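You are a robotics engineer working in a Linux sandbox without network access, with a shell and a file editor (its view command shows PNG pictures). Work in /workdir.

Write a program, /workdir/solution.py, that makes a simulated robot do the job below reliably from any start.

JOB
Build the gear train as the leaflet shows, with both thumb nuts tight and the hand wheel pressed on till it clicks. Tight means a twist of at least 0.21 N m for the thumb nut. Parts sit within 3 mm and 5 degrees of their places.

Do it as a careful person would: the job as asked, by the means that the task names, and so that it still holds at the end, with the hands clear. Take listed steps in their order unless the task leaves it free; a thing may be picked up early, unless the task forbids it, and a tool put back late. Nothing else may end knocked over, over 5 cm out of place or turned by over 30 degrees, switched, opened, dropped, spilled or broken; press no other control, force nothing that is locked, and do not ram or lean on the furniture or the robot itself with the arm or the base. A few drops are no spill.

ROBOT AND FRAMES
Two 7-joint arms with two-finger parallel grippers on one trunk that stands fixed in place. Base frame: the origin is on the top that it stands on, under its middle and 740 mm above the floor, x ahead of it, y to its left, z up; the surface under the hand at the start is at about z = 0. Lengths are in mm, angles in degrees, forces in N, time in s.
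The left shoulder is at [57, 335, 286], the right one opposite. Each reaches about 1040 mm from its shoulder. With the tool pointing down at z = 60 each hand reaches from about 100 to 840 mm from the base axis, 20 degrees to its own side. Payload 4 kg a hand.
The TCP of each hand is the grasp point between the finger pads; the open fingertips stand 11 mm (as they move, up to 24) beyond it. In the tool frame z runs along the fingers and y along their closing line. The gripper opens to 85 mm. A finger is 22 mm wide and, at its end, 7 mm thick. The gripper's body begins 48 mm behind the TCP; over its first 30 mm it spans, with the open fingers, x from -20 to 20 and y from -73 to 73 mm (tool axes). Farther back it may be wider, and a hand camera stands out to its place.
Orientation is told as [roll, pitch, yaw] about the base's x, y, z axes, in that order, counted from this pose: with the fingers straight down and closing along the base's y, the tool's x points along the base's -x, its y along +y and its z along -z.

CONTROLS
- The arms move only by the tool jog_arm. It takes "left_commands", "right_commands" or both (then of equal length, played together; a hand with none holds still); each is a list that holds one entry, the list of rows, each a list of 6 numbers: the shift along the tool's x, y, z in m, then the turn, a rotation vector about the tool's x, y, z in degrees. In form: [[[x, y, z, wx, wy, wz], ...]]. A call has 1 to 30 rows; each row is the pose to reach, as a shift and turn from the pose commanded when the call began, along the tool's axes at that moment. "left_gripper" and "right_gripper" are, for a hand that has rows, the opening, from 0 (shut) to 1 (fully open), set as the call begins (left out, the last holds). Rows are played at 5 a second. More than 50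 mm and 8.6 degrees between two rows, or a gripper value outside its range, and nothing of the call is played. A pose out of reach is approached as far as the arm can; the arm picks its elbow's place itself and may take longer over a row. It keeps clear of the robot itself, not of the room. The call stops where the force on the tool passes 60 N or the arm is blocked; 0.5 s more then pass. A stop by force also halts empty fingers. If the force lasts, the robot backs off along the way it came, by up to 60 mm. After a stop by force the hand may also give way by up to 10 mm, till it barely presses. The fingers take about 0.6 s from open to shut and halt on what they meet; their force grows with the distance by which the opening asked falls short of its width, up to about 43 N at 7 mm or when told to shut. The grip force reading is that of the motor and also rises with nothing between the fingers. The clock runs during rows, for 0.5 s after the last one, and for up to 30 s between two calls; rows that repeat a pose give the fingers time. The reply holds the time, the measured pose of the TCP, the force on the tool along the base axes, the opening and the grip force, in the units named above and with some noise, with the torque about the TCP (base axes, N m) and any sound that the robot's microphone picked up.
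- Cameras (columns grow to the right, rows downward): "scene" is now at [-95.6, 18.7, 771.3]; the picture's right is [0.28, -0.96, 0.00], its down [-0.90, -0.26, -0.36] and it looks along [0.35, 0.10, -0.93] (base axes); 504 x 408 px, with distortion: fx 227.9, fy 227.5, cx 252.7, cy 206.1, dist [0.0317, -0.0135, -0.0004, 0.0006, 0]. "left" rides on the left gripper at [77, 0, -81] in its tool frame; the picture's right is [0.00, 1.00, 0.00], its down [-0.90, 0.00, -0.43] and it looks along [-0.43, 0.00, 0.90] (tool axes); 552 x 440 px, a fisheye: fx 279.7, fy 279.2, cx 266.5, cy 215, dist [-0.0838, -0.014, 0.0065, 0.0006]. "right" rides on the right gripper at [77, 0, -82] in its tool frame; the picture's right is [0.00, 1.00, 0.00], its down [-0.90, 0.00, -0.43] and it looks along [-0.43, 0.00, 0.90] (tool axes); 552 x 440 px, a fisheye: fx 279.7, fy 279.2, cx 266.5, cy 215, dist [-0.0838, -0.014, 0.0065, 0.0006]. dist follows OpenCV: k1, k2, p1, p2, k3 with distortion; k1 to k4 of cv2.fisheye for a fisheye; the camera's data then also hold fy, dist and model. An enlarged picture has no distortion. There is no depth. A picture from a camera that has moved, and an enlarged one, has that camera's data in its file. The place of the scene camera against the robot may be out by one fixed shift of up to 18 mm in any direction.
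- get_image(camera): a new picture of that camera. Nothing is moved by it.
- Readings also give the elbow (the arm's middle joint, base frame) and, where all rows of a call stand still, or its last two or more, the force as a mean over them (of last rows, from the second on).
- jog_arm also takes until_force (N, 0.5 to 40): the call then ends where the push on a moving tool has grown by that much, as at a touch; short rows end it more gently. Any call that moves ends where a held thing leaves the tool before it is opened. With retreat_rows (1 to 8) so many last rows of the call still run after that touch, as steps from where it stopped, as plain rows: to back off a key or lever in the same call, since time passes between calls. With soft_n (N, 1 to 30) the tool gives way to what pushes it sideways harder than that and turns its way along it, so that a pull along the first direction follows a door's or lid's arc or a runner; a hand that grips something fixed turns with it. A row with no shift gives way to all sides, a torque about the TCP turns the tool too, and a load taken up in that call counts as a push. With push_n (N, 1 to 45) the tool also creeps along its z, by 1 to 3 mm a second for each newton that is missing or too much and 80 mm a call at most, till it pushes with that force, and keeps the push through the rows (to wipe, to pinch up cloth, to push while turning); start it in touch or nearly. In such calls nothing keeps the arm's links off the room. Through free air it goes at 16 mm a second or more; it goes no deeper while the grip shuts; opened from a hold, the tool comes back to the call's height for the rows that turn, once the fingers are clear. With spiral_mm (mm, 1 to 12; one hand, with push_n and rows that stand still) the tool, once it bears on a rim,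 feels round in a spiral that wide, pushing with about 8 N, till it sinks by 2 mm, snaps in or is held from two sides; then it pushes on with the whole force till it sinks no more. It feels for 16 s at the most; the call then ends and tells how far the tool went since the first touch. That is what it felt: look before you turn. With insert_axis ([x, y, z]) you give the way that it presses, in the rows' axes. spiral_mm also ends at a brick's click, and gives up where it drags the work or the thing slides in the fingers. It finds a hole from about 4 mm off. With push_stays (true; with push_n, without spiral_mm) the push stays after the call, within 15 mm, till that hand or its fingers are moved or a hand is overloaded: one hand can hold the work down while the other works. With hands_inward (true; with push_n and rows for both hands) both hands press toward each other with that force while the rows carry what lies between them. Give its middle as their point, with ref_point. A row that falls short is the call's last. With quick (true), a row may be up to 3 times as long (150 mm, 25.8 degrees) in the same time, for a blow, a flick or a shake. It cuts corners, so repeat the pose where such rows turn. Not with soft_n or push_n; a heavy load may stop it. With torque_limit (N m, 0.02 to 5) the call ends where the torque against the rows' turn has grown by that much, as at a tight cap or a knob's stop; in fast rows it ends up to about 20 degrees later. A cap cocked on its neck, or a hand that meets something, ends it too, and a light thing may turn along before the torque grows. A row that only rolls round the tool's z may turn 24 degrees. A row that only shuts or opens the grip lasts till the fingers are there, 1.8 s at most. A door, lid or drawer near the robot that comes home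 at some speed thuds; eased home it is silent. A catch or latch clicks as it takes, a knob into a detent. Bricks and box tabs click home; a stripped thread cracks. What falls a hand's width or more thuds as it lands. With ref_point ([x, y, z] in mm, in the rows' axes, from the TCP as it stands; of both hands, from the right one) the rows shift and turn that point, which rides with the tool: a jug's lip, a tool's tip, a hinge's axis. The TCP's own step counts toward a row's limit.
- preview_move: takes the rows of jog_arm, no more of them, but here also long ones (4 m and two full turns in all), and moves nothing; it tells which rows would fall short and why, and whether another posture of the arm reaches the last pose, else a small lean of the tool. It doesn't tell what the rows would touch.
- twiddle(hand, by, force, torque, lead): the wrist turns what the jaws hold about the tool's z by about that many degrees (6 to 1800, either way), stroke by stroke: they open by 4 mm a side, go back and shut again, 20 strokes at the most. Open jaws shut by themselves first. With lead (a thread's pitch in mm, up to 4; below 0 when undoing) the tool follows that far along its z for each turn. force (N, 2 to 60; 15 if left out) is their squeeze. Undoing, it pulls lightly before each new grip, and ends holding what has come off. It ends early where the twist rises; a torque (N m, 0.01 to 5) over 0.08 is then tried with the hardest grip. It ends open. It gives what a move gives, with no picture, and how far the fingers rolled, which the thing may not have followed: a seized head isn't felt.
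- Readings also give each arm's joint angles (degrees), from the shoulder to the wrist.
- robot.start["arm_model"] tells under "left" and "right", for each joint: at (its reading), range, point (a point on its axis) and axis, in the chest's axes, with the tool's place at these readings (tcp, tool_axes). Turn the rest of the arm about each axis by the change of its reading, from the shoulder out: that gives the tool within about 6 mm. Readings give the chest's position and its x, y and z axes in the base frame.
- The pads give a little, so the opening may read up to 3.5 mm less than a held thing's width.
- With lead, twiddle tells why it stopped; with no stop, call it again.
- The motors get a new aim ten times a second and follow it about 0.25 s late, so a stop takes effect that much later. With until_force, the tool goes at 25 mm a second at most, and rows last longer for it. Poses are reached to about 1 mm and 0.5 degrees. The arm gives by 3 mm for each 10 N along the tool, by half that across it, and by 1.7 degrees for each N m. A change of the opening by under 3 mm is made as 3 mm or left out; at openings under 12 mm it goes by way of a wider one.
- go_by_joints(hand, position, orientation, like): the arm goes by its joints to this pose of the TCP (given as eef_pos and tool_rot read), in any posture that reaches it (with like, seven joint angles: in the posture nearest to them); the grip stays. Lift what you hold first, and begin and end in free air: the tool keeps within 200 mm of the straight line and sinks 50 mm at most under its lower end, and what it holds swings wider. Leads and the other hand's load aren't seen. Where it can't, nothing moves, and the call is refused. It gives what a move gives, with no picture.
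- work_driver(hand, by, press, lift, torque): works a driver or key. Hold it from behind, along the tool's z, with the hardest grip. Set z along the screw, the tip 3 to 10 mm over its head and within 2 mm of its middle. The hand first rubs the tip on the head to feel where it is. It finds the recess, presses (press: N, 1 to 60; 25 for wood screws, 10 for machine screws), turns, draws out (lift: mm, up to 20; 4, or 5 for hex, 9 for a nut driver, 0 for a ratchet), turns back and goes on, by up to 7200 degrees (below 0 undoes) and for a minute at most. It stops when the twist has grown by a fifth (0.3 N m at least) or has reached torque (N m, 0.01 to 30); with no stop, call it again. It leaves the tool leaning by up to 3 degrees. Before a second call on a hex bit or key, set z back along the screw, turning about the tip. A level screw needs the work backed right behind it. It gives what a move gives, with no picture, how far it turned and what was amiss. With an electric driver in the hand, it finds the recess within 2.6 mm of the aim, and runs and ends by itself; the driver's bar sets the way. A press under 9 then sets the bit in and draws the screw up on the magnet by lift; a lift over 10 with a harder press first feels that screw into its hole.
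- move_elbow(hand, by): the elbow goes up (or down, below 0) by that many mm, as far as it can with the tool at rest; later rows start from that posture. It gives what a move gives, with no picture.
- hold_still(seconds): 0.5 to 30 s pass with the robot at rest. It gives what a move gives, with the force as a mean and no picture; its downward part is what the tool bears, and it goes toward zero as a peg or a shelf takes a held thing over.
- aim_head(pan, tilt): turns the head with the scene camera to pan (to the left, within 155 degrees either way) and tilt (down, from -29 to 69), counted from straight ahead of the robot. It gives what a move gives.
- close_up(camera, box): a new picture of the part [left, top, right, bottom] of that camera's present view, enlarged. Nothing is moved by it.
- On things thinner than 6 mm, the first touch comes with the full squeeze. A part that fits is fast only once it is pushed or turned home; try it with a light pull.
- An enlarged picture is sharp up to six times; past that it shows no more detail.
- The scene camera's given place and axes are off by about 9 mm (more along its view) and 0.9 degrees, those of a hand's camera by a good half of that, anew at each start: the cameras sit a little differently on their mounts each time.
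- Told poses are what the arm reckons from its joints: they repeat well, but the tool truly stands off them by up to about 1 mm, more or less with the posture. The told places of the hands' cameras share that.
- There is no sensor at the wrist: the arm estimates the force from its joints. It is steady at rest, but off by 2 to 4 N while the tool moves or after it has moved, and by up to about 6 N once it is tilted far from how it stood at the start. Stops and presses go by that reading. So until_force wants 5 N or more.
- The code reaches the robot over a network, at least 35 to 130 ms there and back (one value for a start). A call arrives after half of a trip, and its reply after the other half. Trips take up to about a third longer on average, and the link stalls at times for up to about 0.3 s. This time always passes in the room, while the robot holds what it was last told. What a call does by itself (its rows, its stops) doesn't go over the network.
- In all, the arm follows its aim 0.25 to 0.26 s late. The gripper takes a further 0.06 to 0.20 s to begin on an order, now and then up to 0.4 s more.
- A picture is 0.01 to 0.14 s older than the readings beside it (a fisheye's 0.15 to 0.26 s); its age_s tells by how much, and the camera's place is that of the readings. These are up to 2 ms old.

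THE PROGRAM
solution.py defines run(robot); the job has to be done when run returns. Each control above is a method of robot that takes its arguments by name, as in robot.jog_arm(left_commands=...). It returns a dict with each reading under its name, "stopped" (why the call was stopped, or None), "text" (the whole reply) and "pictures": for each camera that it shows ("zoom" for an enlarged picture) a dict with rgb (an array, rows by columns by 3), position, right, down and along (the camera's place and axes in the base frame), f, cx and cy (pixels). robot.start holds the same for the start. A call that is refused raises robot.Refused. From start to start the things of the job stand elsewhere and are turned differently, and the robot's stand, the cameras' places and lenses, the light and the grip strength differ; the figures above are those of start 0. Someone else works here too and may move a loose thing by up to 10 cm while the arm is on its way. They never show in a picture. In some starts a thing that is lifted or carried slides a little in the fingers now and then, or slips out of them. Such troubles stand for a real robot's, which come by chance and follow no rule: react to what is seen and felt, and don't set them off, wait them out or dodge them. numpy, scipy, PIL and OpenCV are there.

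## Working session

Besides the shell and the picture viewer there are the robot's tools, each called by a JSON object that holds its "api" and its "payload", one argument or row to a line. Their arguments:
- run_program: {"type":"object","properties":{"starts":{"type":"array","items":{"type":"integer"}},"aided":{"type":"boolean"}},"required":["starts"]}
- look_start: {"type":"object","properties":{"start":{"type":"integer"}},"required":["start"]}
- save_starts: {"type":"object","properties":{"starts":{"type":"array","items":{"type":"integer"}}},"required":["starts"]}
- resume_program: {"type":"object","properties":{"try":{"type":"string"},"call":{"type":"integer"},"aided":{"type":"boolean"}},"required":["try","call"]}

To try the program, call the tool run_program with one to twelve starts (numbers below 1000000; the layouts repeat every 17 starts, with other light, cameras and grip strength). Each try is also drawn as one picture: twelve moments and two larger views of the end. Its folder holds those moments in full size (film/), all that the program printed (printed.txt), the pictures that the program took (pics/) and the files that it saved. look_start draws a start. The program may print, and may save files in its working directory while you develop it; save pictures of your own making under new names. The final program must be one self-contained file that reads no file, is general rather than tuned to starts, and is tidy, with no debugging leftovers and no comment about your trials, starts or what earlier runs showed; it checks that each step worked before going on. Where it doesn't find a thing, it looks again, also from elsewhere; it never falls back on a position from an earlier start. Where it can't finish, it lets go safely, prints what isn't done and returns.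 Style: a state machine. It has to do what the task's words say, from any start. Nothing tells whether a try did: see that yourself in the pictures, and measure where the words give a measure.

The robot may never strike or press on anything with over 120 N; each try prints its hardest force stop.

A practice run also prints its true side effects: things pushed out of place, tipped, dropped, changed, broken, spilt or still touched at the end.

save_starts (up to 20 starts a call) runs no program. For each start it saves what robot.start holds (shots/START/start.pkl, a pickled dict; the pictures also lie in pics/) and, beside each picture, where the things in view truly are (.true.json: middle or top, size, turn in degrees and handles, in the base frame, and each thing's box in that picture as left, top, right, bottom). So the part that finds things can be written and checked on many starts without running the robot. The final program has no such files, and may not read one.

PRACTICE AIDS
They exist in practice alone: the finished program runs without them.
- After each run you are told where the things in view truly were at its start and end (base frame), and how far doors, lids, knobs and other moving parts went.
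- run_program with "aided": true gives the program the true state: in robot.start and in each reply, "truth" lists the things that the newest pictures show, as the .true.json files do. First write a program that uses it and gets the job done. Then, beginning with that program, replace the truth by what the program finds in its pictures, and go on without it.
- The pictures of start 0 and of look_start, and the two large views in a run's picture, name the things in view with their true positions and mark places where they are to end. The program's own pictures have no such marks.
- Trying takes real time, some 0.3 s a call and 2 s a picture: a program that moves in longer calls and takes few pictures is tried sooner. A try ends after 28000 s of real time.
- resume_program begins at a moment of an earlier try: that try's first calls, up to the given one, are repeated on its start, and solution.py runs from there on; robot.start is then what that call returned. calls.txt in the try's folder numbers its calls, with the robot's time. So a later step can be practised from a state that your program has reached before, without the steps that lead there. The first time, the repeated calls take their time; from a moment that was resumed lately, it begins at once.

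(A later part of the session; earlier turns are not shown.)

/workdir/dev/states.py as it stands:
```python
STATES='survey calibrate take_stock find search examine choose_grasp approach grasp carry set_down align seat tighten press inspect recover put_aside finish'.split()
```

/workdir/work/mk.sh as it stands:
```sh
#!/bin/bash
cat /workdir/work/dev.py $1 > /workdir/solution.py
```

View /workdir/work/m.png

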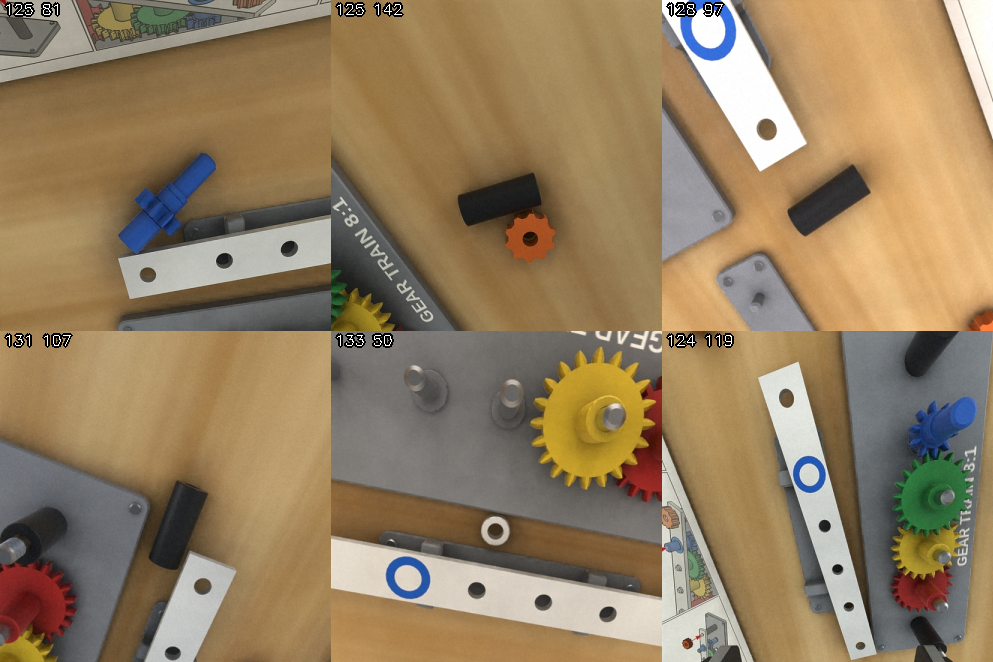

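```bash
cd /workdir; ls; cat mk.sh; wc -l src/* dev/*
```

```text
dev
mk.sh
pics
runs
shots
solution.py
src
start0
work
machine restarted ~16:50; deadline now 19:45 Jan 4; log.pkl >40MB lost
dev/fault.py (./mk.sh log dev/fault.py): drops parts on purpose; work/fake.replay(L,i) -> bench,eyes,sight
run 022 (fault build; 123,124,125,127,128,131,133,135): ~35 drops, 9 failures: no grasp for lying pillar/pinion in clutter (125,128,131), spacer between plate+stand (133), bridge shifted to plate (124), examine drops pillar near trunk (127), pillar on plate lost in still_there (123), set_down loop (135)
#!/bin/bash
# mk.sh aid | log | final
cd /workdir
case $1 in
 aid) cat src/[1-5]*.py src/7*.py dev/aid.py dev/states.py dev/log.py > solution.py;;
 log) cat src/*.py dev/states.py dev/log.py $2 > solution.py;;
 final) cat src/*.py > solution.py;;
esac
python3 -m pyflakes solution.py 2>/dev/null | head; python3 -c "import ast;ast.parse(open('/workdir/solution.py').read())"; wc -l solution.py
  243 src/10_model.py
   47 src/20_view.py
  216 src/25_sight.py
  225 src/30_arm.py
  196 src/40_room.py
  203 src/50_plan.py
  280 src/60_eyes.py
  345 src/70_task.py
   61 dev/aid.py
   38 dev/fault.py
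   71 dev/log.py
    1 dev/states.py
 1926 total
```

```bash
cd /workdir; cat src/00* src/10_model.py src/30_arm.py
```

```text
"""Builds the gear train of the leaflet with a two-armed robot, as a state machine.

Lengths are in mm, angles in degrees and forces in N, all in the robot's base frame.
A hand pose is (x, y, z, heading, lean): the heading points to the hand's camera side,
and the lean tips the fingers toward that side. A placement is (x, y, z, yaw).
"""
import copy
import functools
import itertools
import math
import re
from dataclasses import dataclass, field, replace

import cv2
import numpy as np
from scipy.ndimage import map_coordinates
from scipy.spatial import ConvexHull
from scipy.spatial.transform import Rotation

# ---------------------------------------------------------------------------- the kit


@dataclass(frozen=True)
class Kind:
    name: str
    colours: tuple
    profile: tuple      # (radius, bottom, top) of each round section, from the foot up
    width: float        # across the place where it is held
    grip: float         # height of the fingertips over its foot while it is held

    @property
    def height(self):
        return max(top for _, _, top in self.profile)

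    @property
    def radius(self):
        return max(radius for radius, _, _ in self.profile)

    @property
    def centre(self):
        """The height of its centre of mass."""
        radii, bottoms, tops = np.transpose(self.profile)
        return np.average((bottoms + tops) / 2, weights=radii ** 2 * (tops - bottoms))


RED = Kind("red gear", ("red",), ((23, 0, 8), (7.5, 8, 40)), 15, 14)
YELLOW = Kind("yellow gear", ("yellow",), ((12, 0, 10), (23, 10, 18), (7.5, 18, 40)), 15, 22)
GREEN = Kind("green gear", ("green",), ((12, 0, 10), (23, 10, 18), (7.5, 18, 30)), 15, 21.5)
SPACER = Kind("short spacer", ("grey", "white"), ((7.5, 0, 10),), 15, 1.8)
PINION = Kind("blue pinion", ("blue",), ((7.5, 0, 40), (11.5, 20, 28), (5.8, 40, 64)), 12, 42)
PILLAR = Kind("long pillar", ("black", "murky"), ((9, 0, 43),), 18, 15)
BRIDGE = Kind("bearing bridge", ("white",), ((13, 0, 6),), 26, -3)
NUT = Kind("thumb nut", ("orange",), ((9, 0, 5), (13, 5, 15)), 28, 2.5)
WHEEL = Kind("hand wheel", ("purple",), ((9, 0, 12), (16.5, 12, 22)), 35, 6)
TEETH_OUT = 1.12            # teeth and lobes stand so far out, relative to the profiles


@dataclass(frozen=True)
class Step:
    kind: Kind
    station: float      # along the row of pins
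    seat: float         # height of the part's foot once it is home
    entry: float        # height of its foot where it meets its pin
    let_go: float       # height of its foot at which the hand is done lowering it
    meshes: bool = False


STEPS = (
    Step(RED, -54, 12, 63, 12),
    Step(YELLOW, -18, 12, 63, 12, meshes=True),
    Step(SPACER, 18, 12, 63, 33),
    Step(GREEN, 18, 22, 63, 22, meshes=True),
    Step(PINION, 54, 12, 46, 12, meshes=True),
    Step(PILLAR, -98, 10, 73, 10),
    Step(PILLAR, 98, 10, 73, 10),
    Step(BRIDGE, 0, 53, 76, 53),
    Step(NUT, -98, 59, 73, 66),
    Step(NUT, 98, 59, 73, 66),
    Step(WHEEL, 54, 66, 76, 67),
)

PLATE_HALF = (127.5, 46.0)
PLATE_TOP = 10.0
PIN_ROW_HALF = 98.0
PIN_TOP = 73.0
BRIDGE_HALF = (112.0, 13.0)
BRIDGE_HOLES = (-98.0, -54.0, -18.0, 18.0, 98.0)
BRIDGE_RING = 54.0
STAND_OFFSET = 85.0         # from the row of pins to the bridge on its stand
STAND_HALF = (72.0, 16.0)
STAND_POST = 46.0
STAND_TOP = 16.0
RACK_OFFSET = (220.0, 28.0, 0.0)    # of the small plate with pegs
RACK_HALF = (71.0, 17.0)
RACK_TOP = 6.0
RACK_PEGS = (-48.0, 0.0, 48.0)
LEAFLET_HALF_WIDTH = 211.0
LEAFLET_DEPTH = 190.0
LEAFLET_RIDGE = (150.0, 260.0)  # behind and above the middle of its front edge
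TOOTH_HEIGHT = 10.0
THREAD_LEAD = 1.25

# ---------------------------------------------------------------------------- geometry

TOOL_DOWN = np.diag([-1.0, 1.0, -1.0])
UP = np.array([0.0, 0.0, 1.0])
BALL = np.array([way / np.linalg.norm(way) for way in itertools.product((-1, 0, 1), repeat=3)
                 if any(way)])


class Setback(Exception):
    """An action did not go as planned."""


def wrap(angle):
    return (angle + 180.0) % 360.0 - 180.0


def direction(angle):
    return np.array([math.cos(math.radians(angle)), math.sin(math.radians(angle)), 0.0])


def bearing(vector):
    vector = np.asarray(vector)
    return np.degrees(np.arctan2(vector[..., 1], vector[..., 0]))


def distance(a, b):
    """Distance as seen from above."""
    return math.hypot(a[0] - b[0], a[1] - b[1])


def to_base(placement, points):
    """Points given in a placed thing's own frame, in the base frame."""
    axes = np.array([direction(placement[3]), direction(placement[3] + 90), UP])
    return np.asarray(points, float) @ axes + placement[:3]


def to_local(placement, points):
    axes = np.array([direction(placement[3]), direction(placement[3] + 90), UP])
    return (np.asarray(points, float) - placement[:3]) @ axes.T


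def attitude(poses):
    """The tool's axes (as columns) at one pose or at many."""
    poses = np.asarray(poses, float)
    angles = np.stack([poses[..., 4], poses[..., 3] + 180.0], -1)
    return Rotation.from_euler("yz", angles, degrees=True).as_matrix() @ TOOL_DOWN


def at_height(pose, z):
    return np.array([pose[0], pose[1], z, *pose[3:]])


def subdivide(waypoints, step, turn):
    """Poses along the waypoints, without the first, at most so far apart."""
    poses = []
    for a, b in zip(waypoints, waypoints[1:]):
        change = b - a
        count = max(1, math.ceil(np.linalg.norm(change[:3]) / step),
                    math.ceil(np.linalg.norm(change[3:]) / turn))
        poses += [a + change * (i + 1) / count for i in range(count)]
    return np.array(poses)


def disc(centre, radius, count=24):
    angles = np.linspace(0, 2 * np.pi, count, endpoint=False)
    return np.asarray(centre, float) + radius * np.c_[np.cos(angles), np.sin(angles), 0 * angles]


def cylinder(centre, radius, bottom, top):
    return np.concatenate([disc((*centre[:2], z), radius) for z in (bottom, top)])


def grid(xs, ys, z=0.0):
    return np.array([(x, y, z) for x in xs for y in ys], float)


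def rectangle(half, z, count=2):
    """Points round a level rectangle, so many on each side."""
    corners = np.array([(1, 1), (-1, 1), (-1, -1), (1, -1), (1, 1)]) * half
    sides = [np.linspace(a, b, count - 1, endpoint=False) for a, b in zip(corners, corners[1:])]
    return np.c_[np.concatenate(sides), np.full(4 * (count - 1), z)]


def slab(half, bottom, top, count=2):
    return np.concatenate([rectangle(half, z, count) for z in (bottom, top)])


@functools.cache
def shape(kind):
    """The convex pieces of a part, each as points in the part's own frame."""
    if kind is BRIDGE:
        return [slab(BRIDGE_HALF, 0, kind.height, 7)]
    return [cylinder((0, 0), *section) for section in kind.profile]


@functools.cache
def falls(kind):
    """The tilts at which a round part may come to rest after a fall."""
    section = [(side * radius, z) for radius, *ends in kind.profile for z in ends for side in (1, -1)]
    return {round(abs(bearing((-z, x)))) for x, z, _ in ConvexHull(section).equations} - {0}


@dataclass(eq=False)
class Part:
    kind: Kind
    foot: np.ndarray    # the middle of its underside
    yaw: float = 0.0    # the way that it tilts; of the bridge, the way to its ring
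    tilt: float = 0.0
    quality: float = 1.0    # how well it matched the picture that showed it
    checked: bool = False   # whether a look from several sides has told how it lies

    def place(self, points):
        turn = Rotation.from_euler("yz", [self.tilt, self.yaw], degrees=True)
        return np.asarray(points, float) @ turn.as_matrix().T + self.foot

    @property
    def solids(self):
        return [self.place(solid) for solid in shape(self.kind)]

    @property
    def points(self):
        return np.concatenate(self.solids)

    @property
    def middle(self):
        return self.place((0, 0, self.kind.centre))

    @property
    def bottom(self):
        return self.points[:, 2].min()

    @property
    def fallen(self):
        return abs(self.tilt) > 12

    def moved(self, shift, yaw=0.0, tilt=0.0):
        """The part as it lies after a shift and a turn about its middle."""
        turned = replace(self, yaw=self.yaw + yaw, tilt=self.tilt + tilt)
        return replace(turned, foot=self.foot + shift + self.middle - turned.middle)


# ---------------------------------------------------------------------------- the arms

FULL_OPENING = 85.0
PAD_HALF_WIDTH = 11.0
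TRAVEL_HEIGHT = 128.0       # of the TCP, with the empty fingers over everything but the leaflet
PARK_HEIGHT = 320.0
WRIST_TURN_LIMIT = 150.0
WRIST_RANGE = (258.0, 720.0)  # from the shoulder to the wrist's centre
EASY_REACH = 470.0
UPPER_ARM, FOREARM = 421.0, 314.0
RESTING_JOINTS = [-80.0, 8.0, 0.0, 92.0, 0.0, 80.0, 0.0]
TOUCH_FORCE = 9.0
STILL = [0.0] * 6


def finger_reach(opening):
    """How far the fingertips stand beyond the TCP."""
    return math.sqrt(57.15 ** 2 - (opening / 2 - 6) ** 2) - 33.15


def hand_spheres(opening):
    """Spheres (x, y, z, radius) in the tool frame that cover the hand and the wrist."""
    tip, pad = finger_reach(opening), opening / 2
    finger = [(x, pad + 3.5, tip - 4, 4) for x in (-8, -3, 3, 8)]
    finger += [(x, pad + 7, tip - rise, 7.5) for x in (-5, 5) for rise in (13, 22, 31)]
    finger += [(x, pad + 12 + (42 - pad) * k, tip - 42 - 24 * k, 11 + 6 * k)
               for x in (-6, 6) for k in (0, 0.33, 0.67, 1)]
    finger += [(0, 54, -72, 23), (0, 22, -72, 27), (60, 22, -152, 31)]
    middle = [(0, 0, -112, 42), (-42, 0, -100, 26), (50, 0, -105, 25), (84, 0, -99, 27)]
    middle += [(0, 0, -rise, 50) for rise in range(150, 311, 40)]
    return np.array(finger + [(x, -y, z, r) for x, y, z, r in finger] + middle, float)


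class Link:
    """Calls the robot and keeps its newest readings."""

    def __init__(self, robot):
        self.robot = robot
        self.readings = robot.start
        self.sounds = []

    def __call__(self, control, **arguments):
        try:
            reply = getattr(self.robot, control)(**arguments)
        except self.robot.Refused as refusal:
            raise Setback(f"{control} was refused: {refusal}") from refusal
        if "left_eef_pos" in reply:
            self.readings = reply
        self.sounds += re.findall(r"heard: (.*)", reply["text"])
        return reply


class Arm:
    def __init__(self, link, side):
        self.link, self.side = link, side
        self.sign = 1.0 if side == "left" else -1.0
        start = link.robot.start
        model = start["arm_model"][side]
        joints = np.array(model["point"])
        self.shoulder = np.array([*joints[0, :2], joints[1, 2]]) + start["chest position"]
        self.hand_length = np.linalg.norm(model["tcp"] - joints[5])
        self.mount = np.zeros(6)    # the camera's shift and turn from where it is told to be
        self.plate = None           # the plate's placement as this arm sees it
        self.rest = np.array([*(self.shoulder + 370 * direction(80 * self.sign))[:2],
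                              PARK_HEIGHT, 80 * self.sign, 0.0])
        self.parked = False
        self.camera = start["pictures"][side]
        self.camera_pose = self.axes.T @ np.array(
            [self.camera["position"] - self.position]
            + [self.camera[axis] for axis in ("right", "down", "along")]).T

    def reading(self, name):
        return self.link.readings[f"{self.side}_{name}"]

    @property
    def position(self):
        return np.array(self.reading("eef_pos"), float)

    @property
    def axes(self):
        turn = Rotation.from_euler("xyz", self.reading("tool_rot"), degrees=True)
        return turn.as_matrix() @ TOOL_DOWN

    @property
    def opening(self):
        return self.reading("gripper_width")

    @property
    def pose(self):
        """The present pose, with its heading wound as the wrist's last joint is."""
        position, axes = self.position, self.axes
        heading = bearing(axes[:, 1]) + 90.0
        lean = math.degrees(math.asin(axes[:, 2] @ direction(heading)))
        wound = self.azimuth(position) - self.sign * self.reading("joint angles")[6]
        return np.array([*position, wound + wrap(heading - wound), lean])

    @property
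    def solids(self):
        """The links and the hand, as convex solids."""
        wrist = self.position - self.hand_length * self.axes[:, 2]
        joints = (self.shoulder * (1, 1, 0), self.shoulder, self.reading("elbow"), wrist,
                  self.position)
        return [np.concatenate([end + radius * BALL for end in ends])
                for radius, *ends in zip((50, 65, 55, 75), joints, joints[1:])]

    def azimuth(self, points):
        return bearing(np.asarray(points)[..., :2] - self.shoulder[:2])

    def wound(self, point, heading, lean=0.0):
        """A pose whose heading is wound so that the wrist's last joint allows it."""
        azimuth = self.azimuth(point)
        return np.array([*point[:3], azimuth + wrap(heading - azimuth), lean])

    def wrist_turn(self, poses):
        return np.abs(np.asarray(poses)[..., 3] - self.azimuth(poses))

    def in_range(self, poses, spare=0.0):
        """A quick test of reach; the robot's own preview has the last word.

        The upper arm must never stand upright, since the shoulder may flip over there.
        """
        poses = np.atleast_2d(poses)
        wrists = poses[:, :3] - self.hand_length * attitude(poses)[:, :, 2] - self.shoulder
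        spans = np.linalg.norm(wrists, axis=1)
        return np.min([spans - WRIST_RANGE[0], WRIST_RANGE[1] - spans,
                       np.linalg.norm(wrists[:, :2], axis=1) - 150,
                       np.linalg.norm(wrists - UPPER_ARM * UP, axis=1) - FOREARM - 20]) > spare

    def swing(self, start, end):
        """Waypoints from one pose to another, on an arc round the shoulder."""
        first, last = ([distance(pose, self.shoulder), self.azimuth(pose), *pose[2:]]
                       for pose in (start, end))
        arc = np.linspace(first, last, 2 + int(abs(last[1] - first[1]) / 25))[1:]
        return [np.array([*(self.shoulder + reach * direction(azimuth))[:2], *rest])
                for reach, azimuth, *rest in arc]

    def rows(self, poses):
        axes = self.axes
        shifts = (poses[:, :3] - self.position) @ axes / 1000.0
        turns = Rotation.from_matrix(axes.T @ attitude(poses)).as_rotvec(degrees=True)
        for before, turn in zip(turns, turns[1:]):      # keep on turning past half a turn
            whole = 360.0 * turn / (np.linalg.norm(turn) + 1e-9)
            turn += whole * round((before - turn) @ whole / 360.0 ** 2)
        return np.hstack([shifts, turns]).tolist()

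    def reaches(self, waypoints):
        poses = subdivide([self.pose, *waypoints], 1000.0, 40.0)
        poses = poses[::-math.ceil(len(poses) / 30)][::-1]
        reply = self.link("preview_move", **{f"{self.side}_commands": [self.rows(poses)]})
        return "fall short" not in reply["text"]

    def jog(self, rows, opening=None, **options):
        options[f"{self.side}_commands"] = [rows]
        if opening is not None:
            options[f"{self.side}_gripper"] = min(1.0, opening / FULL_OPENING)
        self.parked = False
        return self.link("jog_arm", **options)

    def follow(self, waypoints, step=36.0, opening=None):
        """Moves through free air, and makes sure of having arrived."""
        poses = subdivide([self.pose, *waypoints], step, 7.5)
        for batch in np.array_split(poses, math.ceil(len(poses) / 20)):
            if not (self.arrives(batch, opening) or self.arrives(batch[-1:], opening)):
                raise Setback(f"the {self.side} arm fell short")

    def arrives(self, poses, opening):
        rows = self.rows(poses)
        stopped = self.jog(rows + rows[-1:], opening)["stopped"]
        if stopped:
            raise Setback(f"the {self.side} arm was {stopped.split(';')[0]}")
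        return np.linalg.norm(self.position - poses[-1, :3]) < 5

    def settle(self, pose):
        """Moves to a pose nearby and trims what the arm misses it by."""
        self.follow([pose])
        for _ in range(2):
            error = pose - self.pose
            if math.hypot(*error[:2]) > 0.6 or abs(error[3]) > 0.3:
                self.follow([self.pose + 0.6 * error])

    def rise(self, z):
        if self.position[2] < z - 1:
            self.follow([at_height(self.pose, z)])

    def lower(self, z, force=TOUCH_FORCE):
        """Goes straight down to a height; tells whether a touch ended that."""
        down = self.axes.T @ UP * (z - self.position[2])
        count = min(29, max(1, math.ceil(np.linalg.norm(down) / 4)))
        rows = [[*(down * (i + 1) / count / 1000.0), 0.0, 0.0, 0.0] for i in range(count)]
        return bool(self.jog(rows + rows[-1:], until_force=force)["stopped"])

    def raise_elbow(self):
        """Undoes the sideways drift of the elbow that long moves bring."""
        _, lift, twist = self.reading("joint angles")[:3]
        if abs(twist) > 35 and lift > 5:
            self.link("move_elbow", hand=self.side, by=300)

    def park(self):
        """At the resting place there is room to set a flipped shoulder right."""
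        if self.reading("joint angles")[1] < 0:
            self.link("go_by_joints", hand=self.side, position=self.reading("eef_pos"),
                      orientation=self.reading("tool_rot"), like=RESTING_JOINTS)
        self.raise_elbow()
        self.parked = True

    def twist(self, by, torque):
        """Turns a nut down; tells whether the torque was reached."""
        stopped = self.link("twiddle", hand=self.side, by=by, force=15, torque=torque,
                            lead=THREAD_LEAD)["stopped"]
        if stopped and "rose to the torque" not in stopped:
            raise Setback(f"the turning stopped: {stopped}")
        return bool(stopped)

    def set_opening(self, opening):
        self.jog([STILL] * 4, opening)

    def picture(self, points):
        """An enlarged picture of the points from the hand's camera."""
        self.link("hold_still", seconds=0.5)
        offset, right, down, along = (self.axes @ self.camera_pose).T
        whole = dict(self.camera, position=self.position + offset, right=right, down=down,
                     along=along)
        return enlarge(self.link, self.side, View(whole, self.mount), points, 0.8)

cat: 'src/00*': No such file or directory
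```

```bash
cd /workdir; cat src/40_room.py src/50_plan.py
```

```text
# ---------------------------------------------------------------------------- the bench

TRUNK_RADIUS = 52.0
ARM_BASE_RADIUS = 52.0
BRACKET = slab((80, 22), 70, 150) - (25, 0, 0)     # on the trunk, for the head's pole
FLATS = (((0, 0, 0), PLATE_HALF, PLATE_TOP), ((0, STAND_OFFSET, 0), STAND_HALF, RACK_TOP),
         (RACK_OFFSET, RACK_HALF, RACK_TOP))


def block(centre, top, radius=0.0, half=(0.0, 0.0), yaw=0.0):
    """An upright prism over a rectangle that is grown by a radius."""
    return [centre[0], centre[1], yaw, half[0], half[1], radius, top]


def part_blocks(part, margin=3.0):
    if part.kind is not BRIDGE and not part.fallen:
        return [block(part.foot, part.foot[2] + top + margin, radius * TEETH_OUT + margin)
                for radius, _, top in part.kind.profile]
    blocks = []
    for solid in part.solids:
        centre = solid.mean(0)
        half = np.abs(to_local(np.array([*centre, part.yaw]), solid)).max(0)
        blocks.append(block(centre, centre[2] + half[2] + margin, margin, half, part.yaw))
    return blocks


def clearances(blocks, spheres):
    """How far each sphere (x, y, z, radius) is from the nearest block."""
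    x, y, yaw, half_x, half_y, radius, top = np.asarray(blocks, float).T
    cos, sin = np.cos(np.radians(yaw)), np.sin(np.radians(yaw))
    dx, dy = spheres[..., 0, None] - x, spheres[..., 1, None] - y
    beside = np.hypot(np.maximum(np.abs(dx * cos + dy * sin) - half_x, 0),
                      np.maximum(np.abs(dy * cos - dx * sin) - half_y, 0)) - radius
    above = spheres[..., 2, None] - top
    gaps = np.hypot(np.maximum(beside, 0), np.maximum(above, 0))
    return (gaps + np.minimum(np.maximum(beside, above), 0)).min(-1) - spheres[..., 3]


def clearance(blocks, body, poses):
    """How near a body of spheres in the tool frame comes to the blocks at these poses."""
    poses = np.atleast_2d(poses)
    centres = np.einsum("pij,sj->psi", attitude(poses), body[:, :3]) + poses[:, None, :3]
    radii = np.broadcast_to(body[:, 3:], (*centres.shape[:2], 1))
    return clearances(blocks, np.concatenate([centres, radii], -1)).min()


@dataclass
class Bench:
    """Where things stand, as last seen."""

    arms: list
    plate: np.ndarray = None
    leaflet: np.ndarray = None      # the middle of its front edge; its own y runs backward
    parts: list = field(default_factory=list)   # the loose ones
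    mounted: list = field(default_factory=list)
    tiles: list = field(default_factory=list)   # the head's last sights of the table
    measured: bool = False      # whether the hands' cameras have made these places exact

    def wanted(self):
        """The kinds of the parts that are still to be mounted, the widest first."""
        kinds = dict.fromkeys(step.kind for step in STEPS[len(self.mounted):])
        return sorted(kinds, key=lambda kind: -kind.radius)

    def holds(self, point):
        """Whether a point lies in the work area, which ends at the leaflet."""
        return (distance(point, self.plate) < 600 and point[0] > -130
                and to_local(self.leaflet, point)[1] < 110)

    def floor(self, point):
        """The height of the flat thing under a point."""
        local = to_local(self.plate, point)
        for middle, half, top in FLATS:
            if np.all(np.abs(local - middle)[:2] < half):
                return top
        return 0.0

    def rests_plainly(self, part):
        """Whether a part is where one picture is enough to tell how it lies."""
        if part.kind is BRIDGE:
            return distance(part.foot, to_base(self.plate, (0, STAND_OFFSET, 0))) < 15
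        return not part.fallen and part.foot[2] < RACK_TOP + 1

    def is_table(self, point):
        """Whether the head has seen bare table all round a point."""
        points = np.concatenate([disc(point, radius) for radius in (8, 18, 28)])
        return any(tile.sample(tile.likeness(("wood",)), tile.project(points)).min() > 0
                   for tile in self.tiles)

    def fixtures(self):
        """The plate, the stand and the rack with their pins, as convex solids."""
        solids = [slab(half, 0, top) + middle for middle, half, top in FLATS]
        solids += [cylinder((step.station, 0), 5, 0, PIN_TOP) for step in STEPS[:7]]
        solids += [slab((6, STAND_HALF[1]), 0, STAND_TOP + 6) + (s, STAND_OFFSET, 0)
                   for s in (-STAND_POST, STAND_POST)]
        solids += [cylinder((s, 0), 4, 0, 20) + RACK_OFFSET for s in RACK_PEGS]
        return [to_base(self.plate, solid) for solid in solids]

    def scenery(self):
        """The leaflet and the robot's feet, as convex solids."""
        tent = np.concatenate([LEAFLET_FACE, LEAFLET_FACE * (1, 0, 0) + (0, LEAFLET_DEPTH, 0)])
        return [to_base(self.leaflet, tent), cylinder((0, 0), TRUNK_RADIUS - 5, 0, 60), BRACKET,
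                *(cylinder(arm.shoulder, ARM_BASE_RADIUS - 5, 0, 150) for arm in self.arms)]

    def fixture_blocks(self):
        plate, yaw = self.plate, self.plate[3]
        rack, stand = to_base(plate, [RACK_OFFSET, (0, STAND_OFFSET, 0)])
        posts = to_base(plate, [(s, STAND_OFFSET, 0) for s in (-STAND_POST, STAND_POST)])
        return [block(plate, PLATE_TOP, 1, PLATE_HALF, yaw),
                block(plate, PIN_TOP + 3, 7, (PIN_ROW_HALF, 0), yaw),
                block(stand, RACK_TOP, 1, STAND_HALF, yaw),
                *(block(post, STAND_TOP + 6, 2, (6, STAND_HALF[1]), yaw) for post in posts),
                block(rack, RACK_TOP, 1, RACK_HALF, yaw),
                *(block(to_base(plate, np.add(RACK_OFFSET, (s, 0, 0))), 22, 5)
                  for s in RACK_PEGS)]

    def standing_blocks(self):
        """The robot's own feet, the leaflet as a stair, and whatever lies behind the leaflet."""
        blocks = [block((0, 0), 1000, TRUNK_RADIUS)]
        blocks += [block(arm.shoulder, arm.shoulder[2], ARM_BASE_RADIUS) for arm in self.arms]
        if self.leaflet is not None:
            back, top = LEAFLET_RIDGE
            margin = 10 if self.measured else 30
            for share in np.linspace(0, 1, 14, endpoint=False):
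                half = (LEAFLET_HALF_WIDTH, (LEAFLET_DEPTH - share * back) / 2)
                centre = to_base(self.leaflet, (0, LEAFLET_DEPTH - half[1], 0))
                blocks.append(block(centre, top * (share + 1 / 14) + 12, margin, half,
                                    self.leaflet[3]))
            behind = to_base(self.leaflet, (0, LEAFLET_DEPTH + 500, 0))
            blocks.append(block(behind, top, 0, (1000, 500), self.leaflet[3]))
        return blocks

    def blocks(self, without=None):
        others = [part for part in self.parts + self.mounted if part is not without]
        return (self.standing_blocks() + self.fixture_blocks()
                + [piece for part in others for piece in part_blocks(part)])

    def give_way_to(self, arm):
        for other in self.arms:
            if other is not arm and not other.parked:
                other.rise(TRAVEL_HEIGHT)
                self.travel(other, other.rest, opening=FULL_OPENING)
                other.park()

    def routes(self, arm, start, end, body, without=None):
        """Ways between two poses that keep the body clear, in one swing or by one corner."""
        blocks = self.blocks(without)
        least = min(4.0, clearance(blocks, body, [start, end]) - 0.5)
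        spots = [start[:2], end[:2]]
        spots += [(arm.shoulder + reach * direction(arm.sign * angle))[:2]
                  for reach in range(270, 661, 65) for angle in range(-90, 91, 12)]
        corners = [arm.wound((*spot, high[2]), like[3], like[4])
                   for spot in spots for like in (end, start)
                   for high in sorted((start, end), key=lambda pose: -pose[2])]
        corners.sort(key=lambda c: round(distance(start, c) + distance(c, end) - c[2] / 4))
        direct = [arm.swing(start, end)] if abs(start[2] - end[2]) < 80 else []
        cornered = (arm.swing(start, corner) + arm.swing(corner, end) for corner in corners
                    if arm.wrist_turn(corner) < WRIST_TURN_LIMIT)
        for way in itertools.chain(direct, cornered):
            poses = subdivide([start, *way], 15.0, 8.0)
            if arm.in_range(poses, spare=-6) and clearance(blocks, body, poses) >= least:
                yield way

    def way_to(self, arm, end, body=None, opening=None):
        arm.raise_elbow()
        if body is None:
            body = np.vstack([hand_spheres(width) for width in (arm.opening, opening or 0)])
        ways = itertools.islice(self.routes(arm, arm.pose, end, body), 12)
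        return next(filter(arm.reaches, ways), None)

    def travel(self, arm, end, body=None, step=36.0, opening=None):
        way = self.way_to(arm, end, body, opening)
        if not way:
            raise Setback(f"no clear way for the {arm.side} arm")
        arm.follow(way, step, opening)

    def handiest(self, point):
        return min(self.arms, key=lambda arm: abs(distance(arm.shoulder, point) - EASY_REACH))

    def visit(self, arm, point, turns, heights=(TRAVEL_HEIGHT, 180.0)):
        """Takes the open hand to places from which its camera sees a point; yields at each."""
        for turn, z in zip(turns, itertools.cycle(heights)):
            heading = arm.azimuth(point) + turn
            offset = (point - 35 * direction(heading) - arm.shoulder) * (1, 1, 0)
            reach = np.clip(np.linalg.norm(offset), 275, 680)
            place = arm.shoulder + reach * direction(bearing(offset))
            pose = arm.wound((*place[:2], z), heading)
            if (distance(pose, point) > 260 or arm.wrist_turn(pose) > WRIST_TURN_LIMIT
                    or clearance(self.blocks(), hand_spheres(FULL_OPENING), pose) < 15):
                continue
            self.give_way_to(arm)
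            way = self.way_to(arm, pose, opening=FULL_OPENING)
            if way:
                arm.follow(way, opening=FULL_OPENING)
                yield pose


# ---------------------------------------------------------------------------- planning

FINGER_ROOM = 16.0          # how much wider than a part the fingers open
FINGER_GAP = 1.8            # between the fingertips and what a part stands on
CARRY_HEIGHT = 98.0         # of a carried part's lowest point
UPRIGHT_LEANS = (0, 10, -10, 20, -20, 30, -30, 38, -38)
LEAN_RANGE = (-40.0, 56.0)  # beyond it the camera or the wrist comes too near the table


def held_width(part):
    """An upright part is held by its hub, a fallen one where it is widest."""
    return 2 * TEETH_OUT * part.kind.radius - 1 if part.fallen else part.kind.width


def hand_at(arm, part, heading, lean=0.0):
    """The hand's pose for taking a part."""
    axes = attitude((0, 0, 0, heading, lean))
    dip = PAD_HALF_WIDTH * axes[2, 0]   # of the pads' low corner under their middle
    if part.fallen and part.kind is not BRIDGE:
        _, bottom, top = max(part.kind.profile)
        tips = part.place((0, 0, (bottom + top) / 2)) + 7.0 * axes[:, 2]
    else:
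        tips = part.place((0, 0, part.kind.grip)) + abs(dip) * UP + 0.9 * dip * direction(heading)
    floor = 0.0 if part.kind is BRIDGE else part.bottom
    tips[2] = max(tips[2], floor + FINGER_GAP + abs(dip))
    return arm.wound(tips - finger_reach(held_width(part)) * axes[:, 2], heading, lean)


@dataclass
class Grip:
    """How a part sits in a hand."""

    arm: Arm
    kind: Kind
    width: float
    foot: np.ndarray    # in the tool frame
    lean: float         # the hand's lean at which the part is upright
    sense: float        # 1 where the part's yaw is the hand's heading, -1 where it is opposite

    @classmethod
    def taking(cls, arm, part, pose):
        sense = 1.0 if abs(wrap(part.yaw - pose[3])) < 90 else -1.0
        foot = (part.foot - pose[:3]) @ attitude(pose) * (1, 0, 1)
        return cls(arm, part.kind, held_width(part), foot, pose[4] + sense * part.tilt, sense)

    def part_at(self, pose):
        return Part(self.kind, pose[:3] + attitude(pose) @ self.foot,
                    pose[3] + 90 * (1 - self.sense), self.sense * (self.lean - pose[4]))

    def pose_for(self, foot, heading):
        """The pose that has the part at this point, as nearly upright as the hand can."""
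        lean = float(np.clip(self.lean, *LEAN_RANGE))
        return self.arm.wound(foot - attitude((0, 0, 0, heading, lean)) @ self.foot, heading, lean)

    def lifted(self, pose, bottom=CARRY_HEIGHT):
        return at_height(pose, pose[2] + bottom - self.part_at(pose).bottom)

    def standing(self, spot, heading):
        """The lowest pose over a spot of the table that the part and the fingers allow."""
        pose = self.lifted(self.pose_for(spot, heading), spot[2])
        axes = attitude(pose)
        corner = finger_reach(self.width) * axes[2, 2] - PAD_HALF_WIDTH * abs(axes[2, 0])
        return at_height(pose, max(pose[2], spot[2] + FINGER_GAP - corner))

    @property
    def body(self):
        held = self.part_at(np.zeros(5)).points[::2] @ attitude(np.zeros(5))
        return np.vstack([hand_spheres(self.width), np.c_[held, np.full(len(held), 2.0)]])


@dataclass
class Plan:
    arm: Arm
    heading: float          # at the grasp
    lean: float
    goal_heading: float
    spot: np.ndarray = None     # where the part is set down on its way; None: on its pin


class Planner:
    """Chooses the arm and the grasp, and a free spot where no grasp leads straight to the pin."""

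    def __init__(self, bench):
        self.bench = bench

    def room_at(self, arm, pose, width, blocks):
        """The room that the open hand has on its way down to a pose; below 0 if it has none."""
        way = subdivide([at_height(pose, TRAVEL_HEIGHT + 20), pose], 20.0, 8.0)
        if arm.wrist_turn(pose) > WRIST_TURN_LIMIT or not arm.in_range(way):
            return -math.inf
        body = hand_spheres(width + FINGER_ROOM)
        if clearance([block((0, 0), 0, 1e4)], body[body[:, 3] > 12], pose) < 2:
            return -math.inf
        return clearance(blocks, body, way)

    def clear_ones(self, arm, poses, width, blocks, awkwardness=lambda pose: 0.0):
        """Those of the poses that the hand has room for, the most relaxed first."""
        rooms = [self.room_at(arm, pose, width, blocks) for pose in poses]
        options = [(arm.wrist_turn(pose) / 15 + awkwardness(pose) - min(room, 14.0), pose)
                   for pose, room in zip(poses, rooms) if room > 0]
        return [pose for _, pose in sorted(options, key=lambda option: option[0])]

    def grasps(self, arm, part, leans):
        def awkwardness(pose):
            righting = Grip.taking(arm, part, pose).lean
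            tilt_left = abs(righting - np.clip(righting, *LEAN_RANGE))
            return 10 * tilt_left + max(abs(pose[4] - 8), abs(righting - 8))

        every = 180 if part.kind is BRIDGE or part.fallen else 15
        poses = [hand_at(arm, part, part.yaw + turn, lean)
                 for lean in leans for turn in range(0, 360, every)]
        blocks = self.bench.blocks(without=part)
        return self.clear_ones(arm, poses, held_width(part), blocks,
                               awkwardness if part.fallen else lambda pose: abs(pose[4]))

    def seat_holds(self, arm, step):
        """The clear poses for holding a part on its pin, with the fingers across the row."""
        seated = Part(step.kind, to_base(arm.plate, (step.station, 0, step.let_go)))
        poses = [hand_at(arm, seated, arm.plate[3] + turn) for turn in (0, 180)]
        return self.clear_ones(arm, poses, step.kind.width, self.bench.standing_blocks())

    def free_spots(self, part, step):
        """Upright places for a part from which some arm can take it straight to its pin."""
        bench = self.bench
        blocks = bench.blocks(without=part)
        placers = [arm for arm in bench.arms if self.seat_holds(arm, step)]
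        posts = [(0, 0)] + [arm.shoulder for arm in bench.arms]
        options = []
        for along, across in itertools.product(range(-330, 331, 30), range(-240, 121, 30)):
            spot = Part(part.kind, to_base(bench.plate, (along, across, 0)), bench.plate[3])
            room = clearances(blocks, np.c_[spot.points, 0 * spot.points[:, 0]]).min()
            handy = any(arm.in_range(hand_at(arm, spot, 0), spare=35) for arm in placers)
            aside = min(distance(spot.foot, post) for post in posts)
            if room > 22 and handy and aside > 165 and bench.is_table(spot.foot):
                cost = distance(spot.foot, part.foot) / 10 + math.hypot(along, across) / 20
                options.append((cost - min(room, 50), spot.foot))
        return [spot for _, spot in sorted(options, key=lambda option: option[0])]

    def releases(self, grip, part, spots):
        """The spots where the hand can set the part down, each with its pose there."""
        blocks = self.bench.blocks(without=part)
        turns = [90 * (1 - grip.sense)] if part.kind is BRIDGE else range(0, 360, 20)
        for spot in spots:
            poses = [grip.standing(spot, self.bench.plate[3] + turn) for turn in turns]
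            for pose in self.clear_ones(grip.arm, poses, grip.width, blocks)[:1]:
                yield spot, pose

    def way_to_grasp(self, grip, grasp):
        arm = grip.arm
        self.bench.give_way_to(arm)
        arm.raise_elbow()
        hover = at_height(grasp, max(TRAVEL_HEIGHT, grip.lifted(grasp)[2]))
        ways = self.bench.routes(arm, arm.pose, hover, hand_spheres(grip.width + FINGER_ROOM))
        return next((way for way in itertools.islice(ways, 2) if arm.reaches([*way, grasp])), None)

    def leads_on(self, grip, part, there, grasp, goal):
        """Whether the arm, having gone that way to the grasp, can carry the part to the goal."""
        lifted = grip.lifted(grasp)
        carries = self.bench.routes(grip.arm, lifted, grip.lifted(goal), grip.body, without=part)
        return any(grip.arm.reaches([*there, lifted, *carry, goal])
                   for carry in itertools.islice(carries, 2))

    def straight_to_pin(self, arm, part, step):
        goals = [] if part.fallen else self.seat_holds(arm, step)
        for grasp in self.grasps(arm, part, (0,))[:6] if goals else []:
            grip = Grip.taking(arm, part, grasp)
            there = self.way_to_grasp(grip, grasp)
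            for goal in goals if there else []:
                reversed_bridge = abs(wrap(grip.part_at(goal).yaw - arm.plate[3])) > 90
                if part.kind is BRIDGE and reversed_bridge:
                    continue
                if self.leads_on(grip, part, there, grasp, goal):
                    return Plan(arm, grasp[3], 0.0, goal[3])
        return None

    def by_way_of_spot(self, arm, part, step):
        leans = np.linspace(*LEAN_RANGE, 25) if part.fallen else UPRIGHT_LEANS
        grasps = self.grasps(arm, part, leans)[:30]
        spots = self.free_spots(part, step) if grasps else []
        for grasp in grasps:
            grip = Grip.taking(arm, part, grasp)
            there = self.way_to_grasp(grip, grasp)
            releases = self.releases(grip, part, spots if there else [])
            for spot, goal in itertools.islice(releases, 0, 9, 3):
                if self.leads_on(grip, part, there, grasp, goal):
                    return Plan(arm, grasp[3], grasp[4], goal[3], spot)
        return None

    def plan(self, part, step):
        pin = to_base(self.bench.plate, (step.station, 0, 0))

        def strain(arm):
            reaches = [distance(point, arm.shoulder) for point in (part.foot, pin)]
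            return max(abs(reach - EASY_REACH) for reach in reaches) + 40 * arm.parked

        for way in (self.straight_to_pin, self.by_way_of_spot):
            for arm in sorted(self.bench.arms, key=strain):
                plan = way(arm, part, step)
                if plan:
                    return plan
        raise Setback(f"no arm can take the {part.kind.name}")
```

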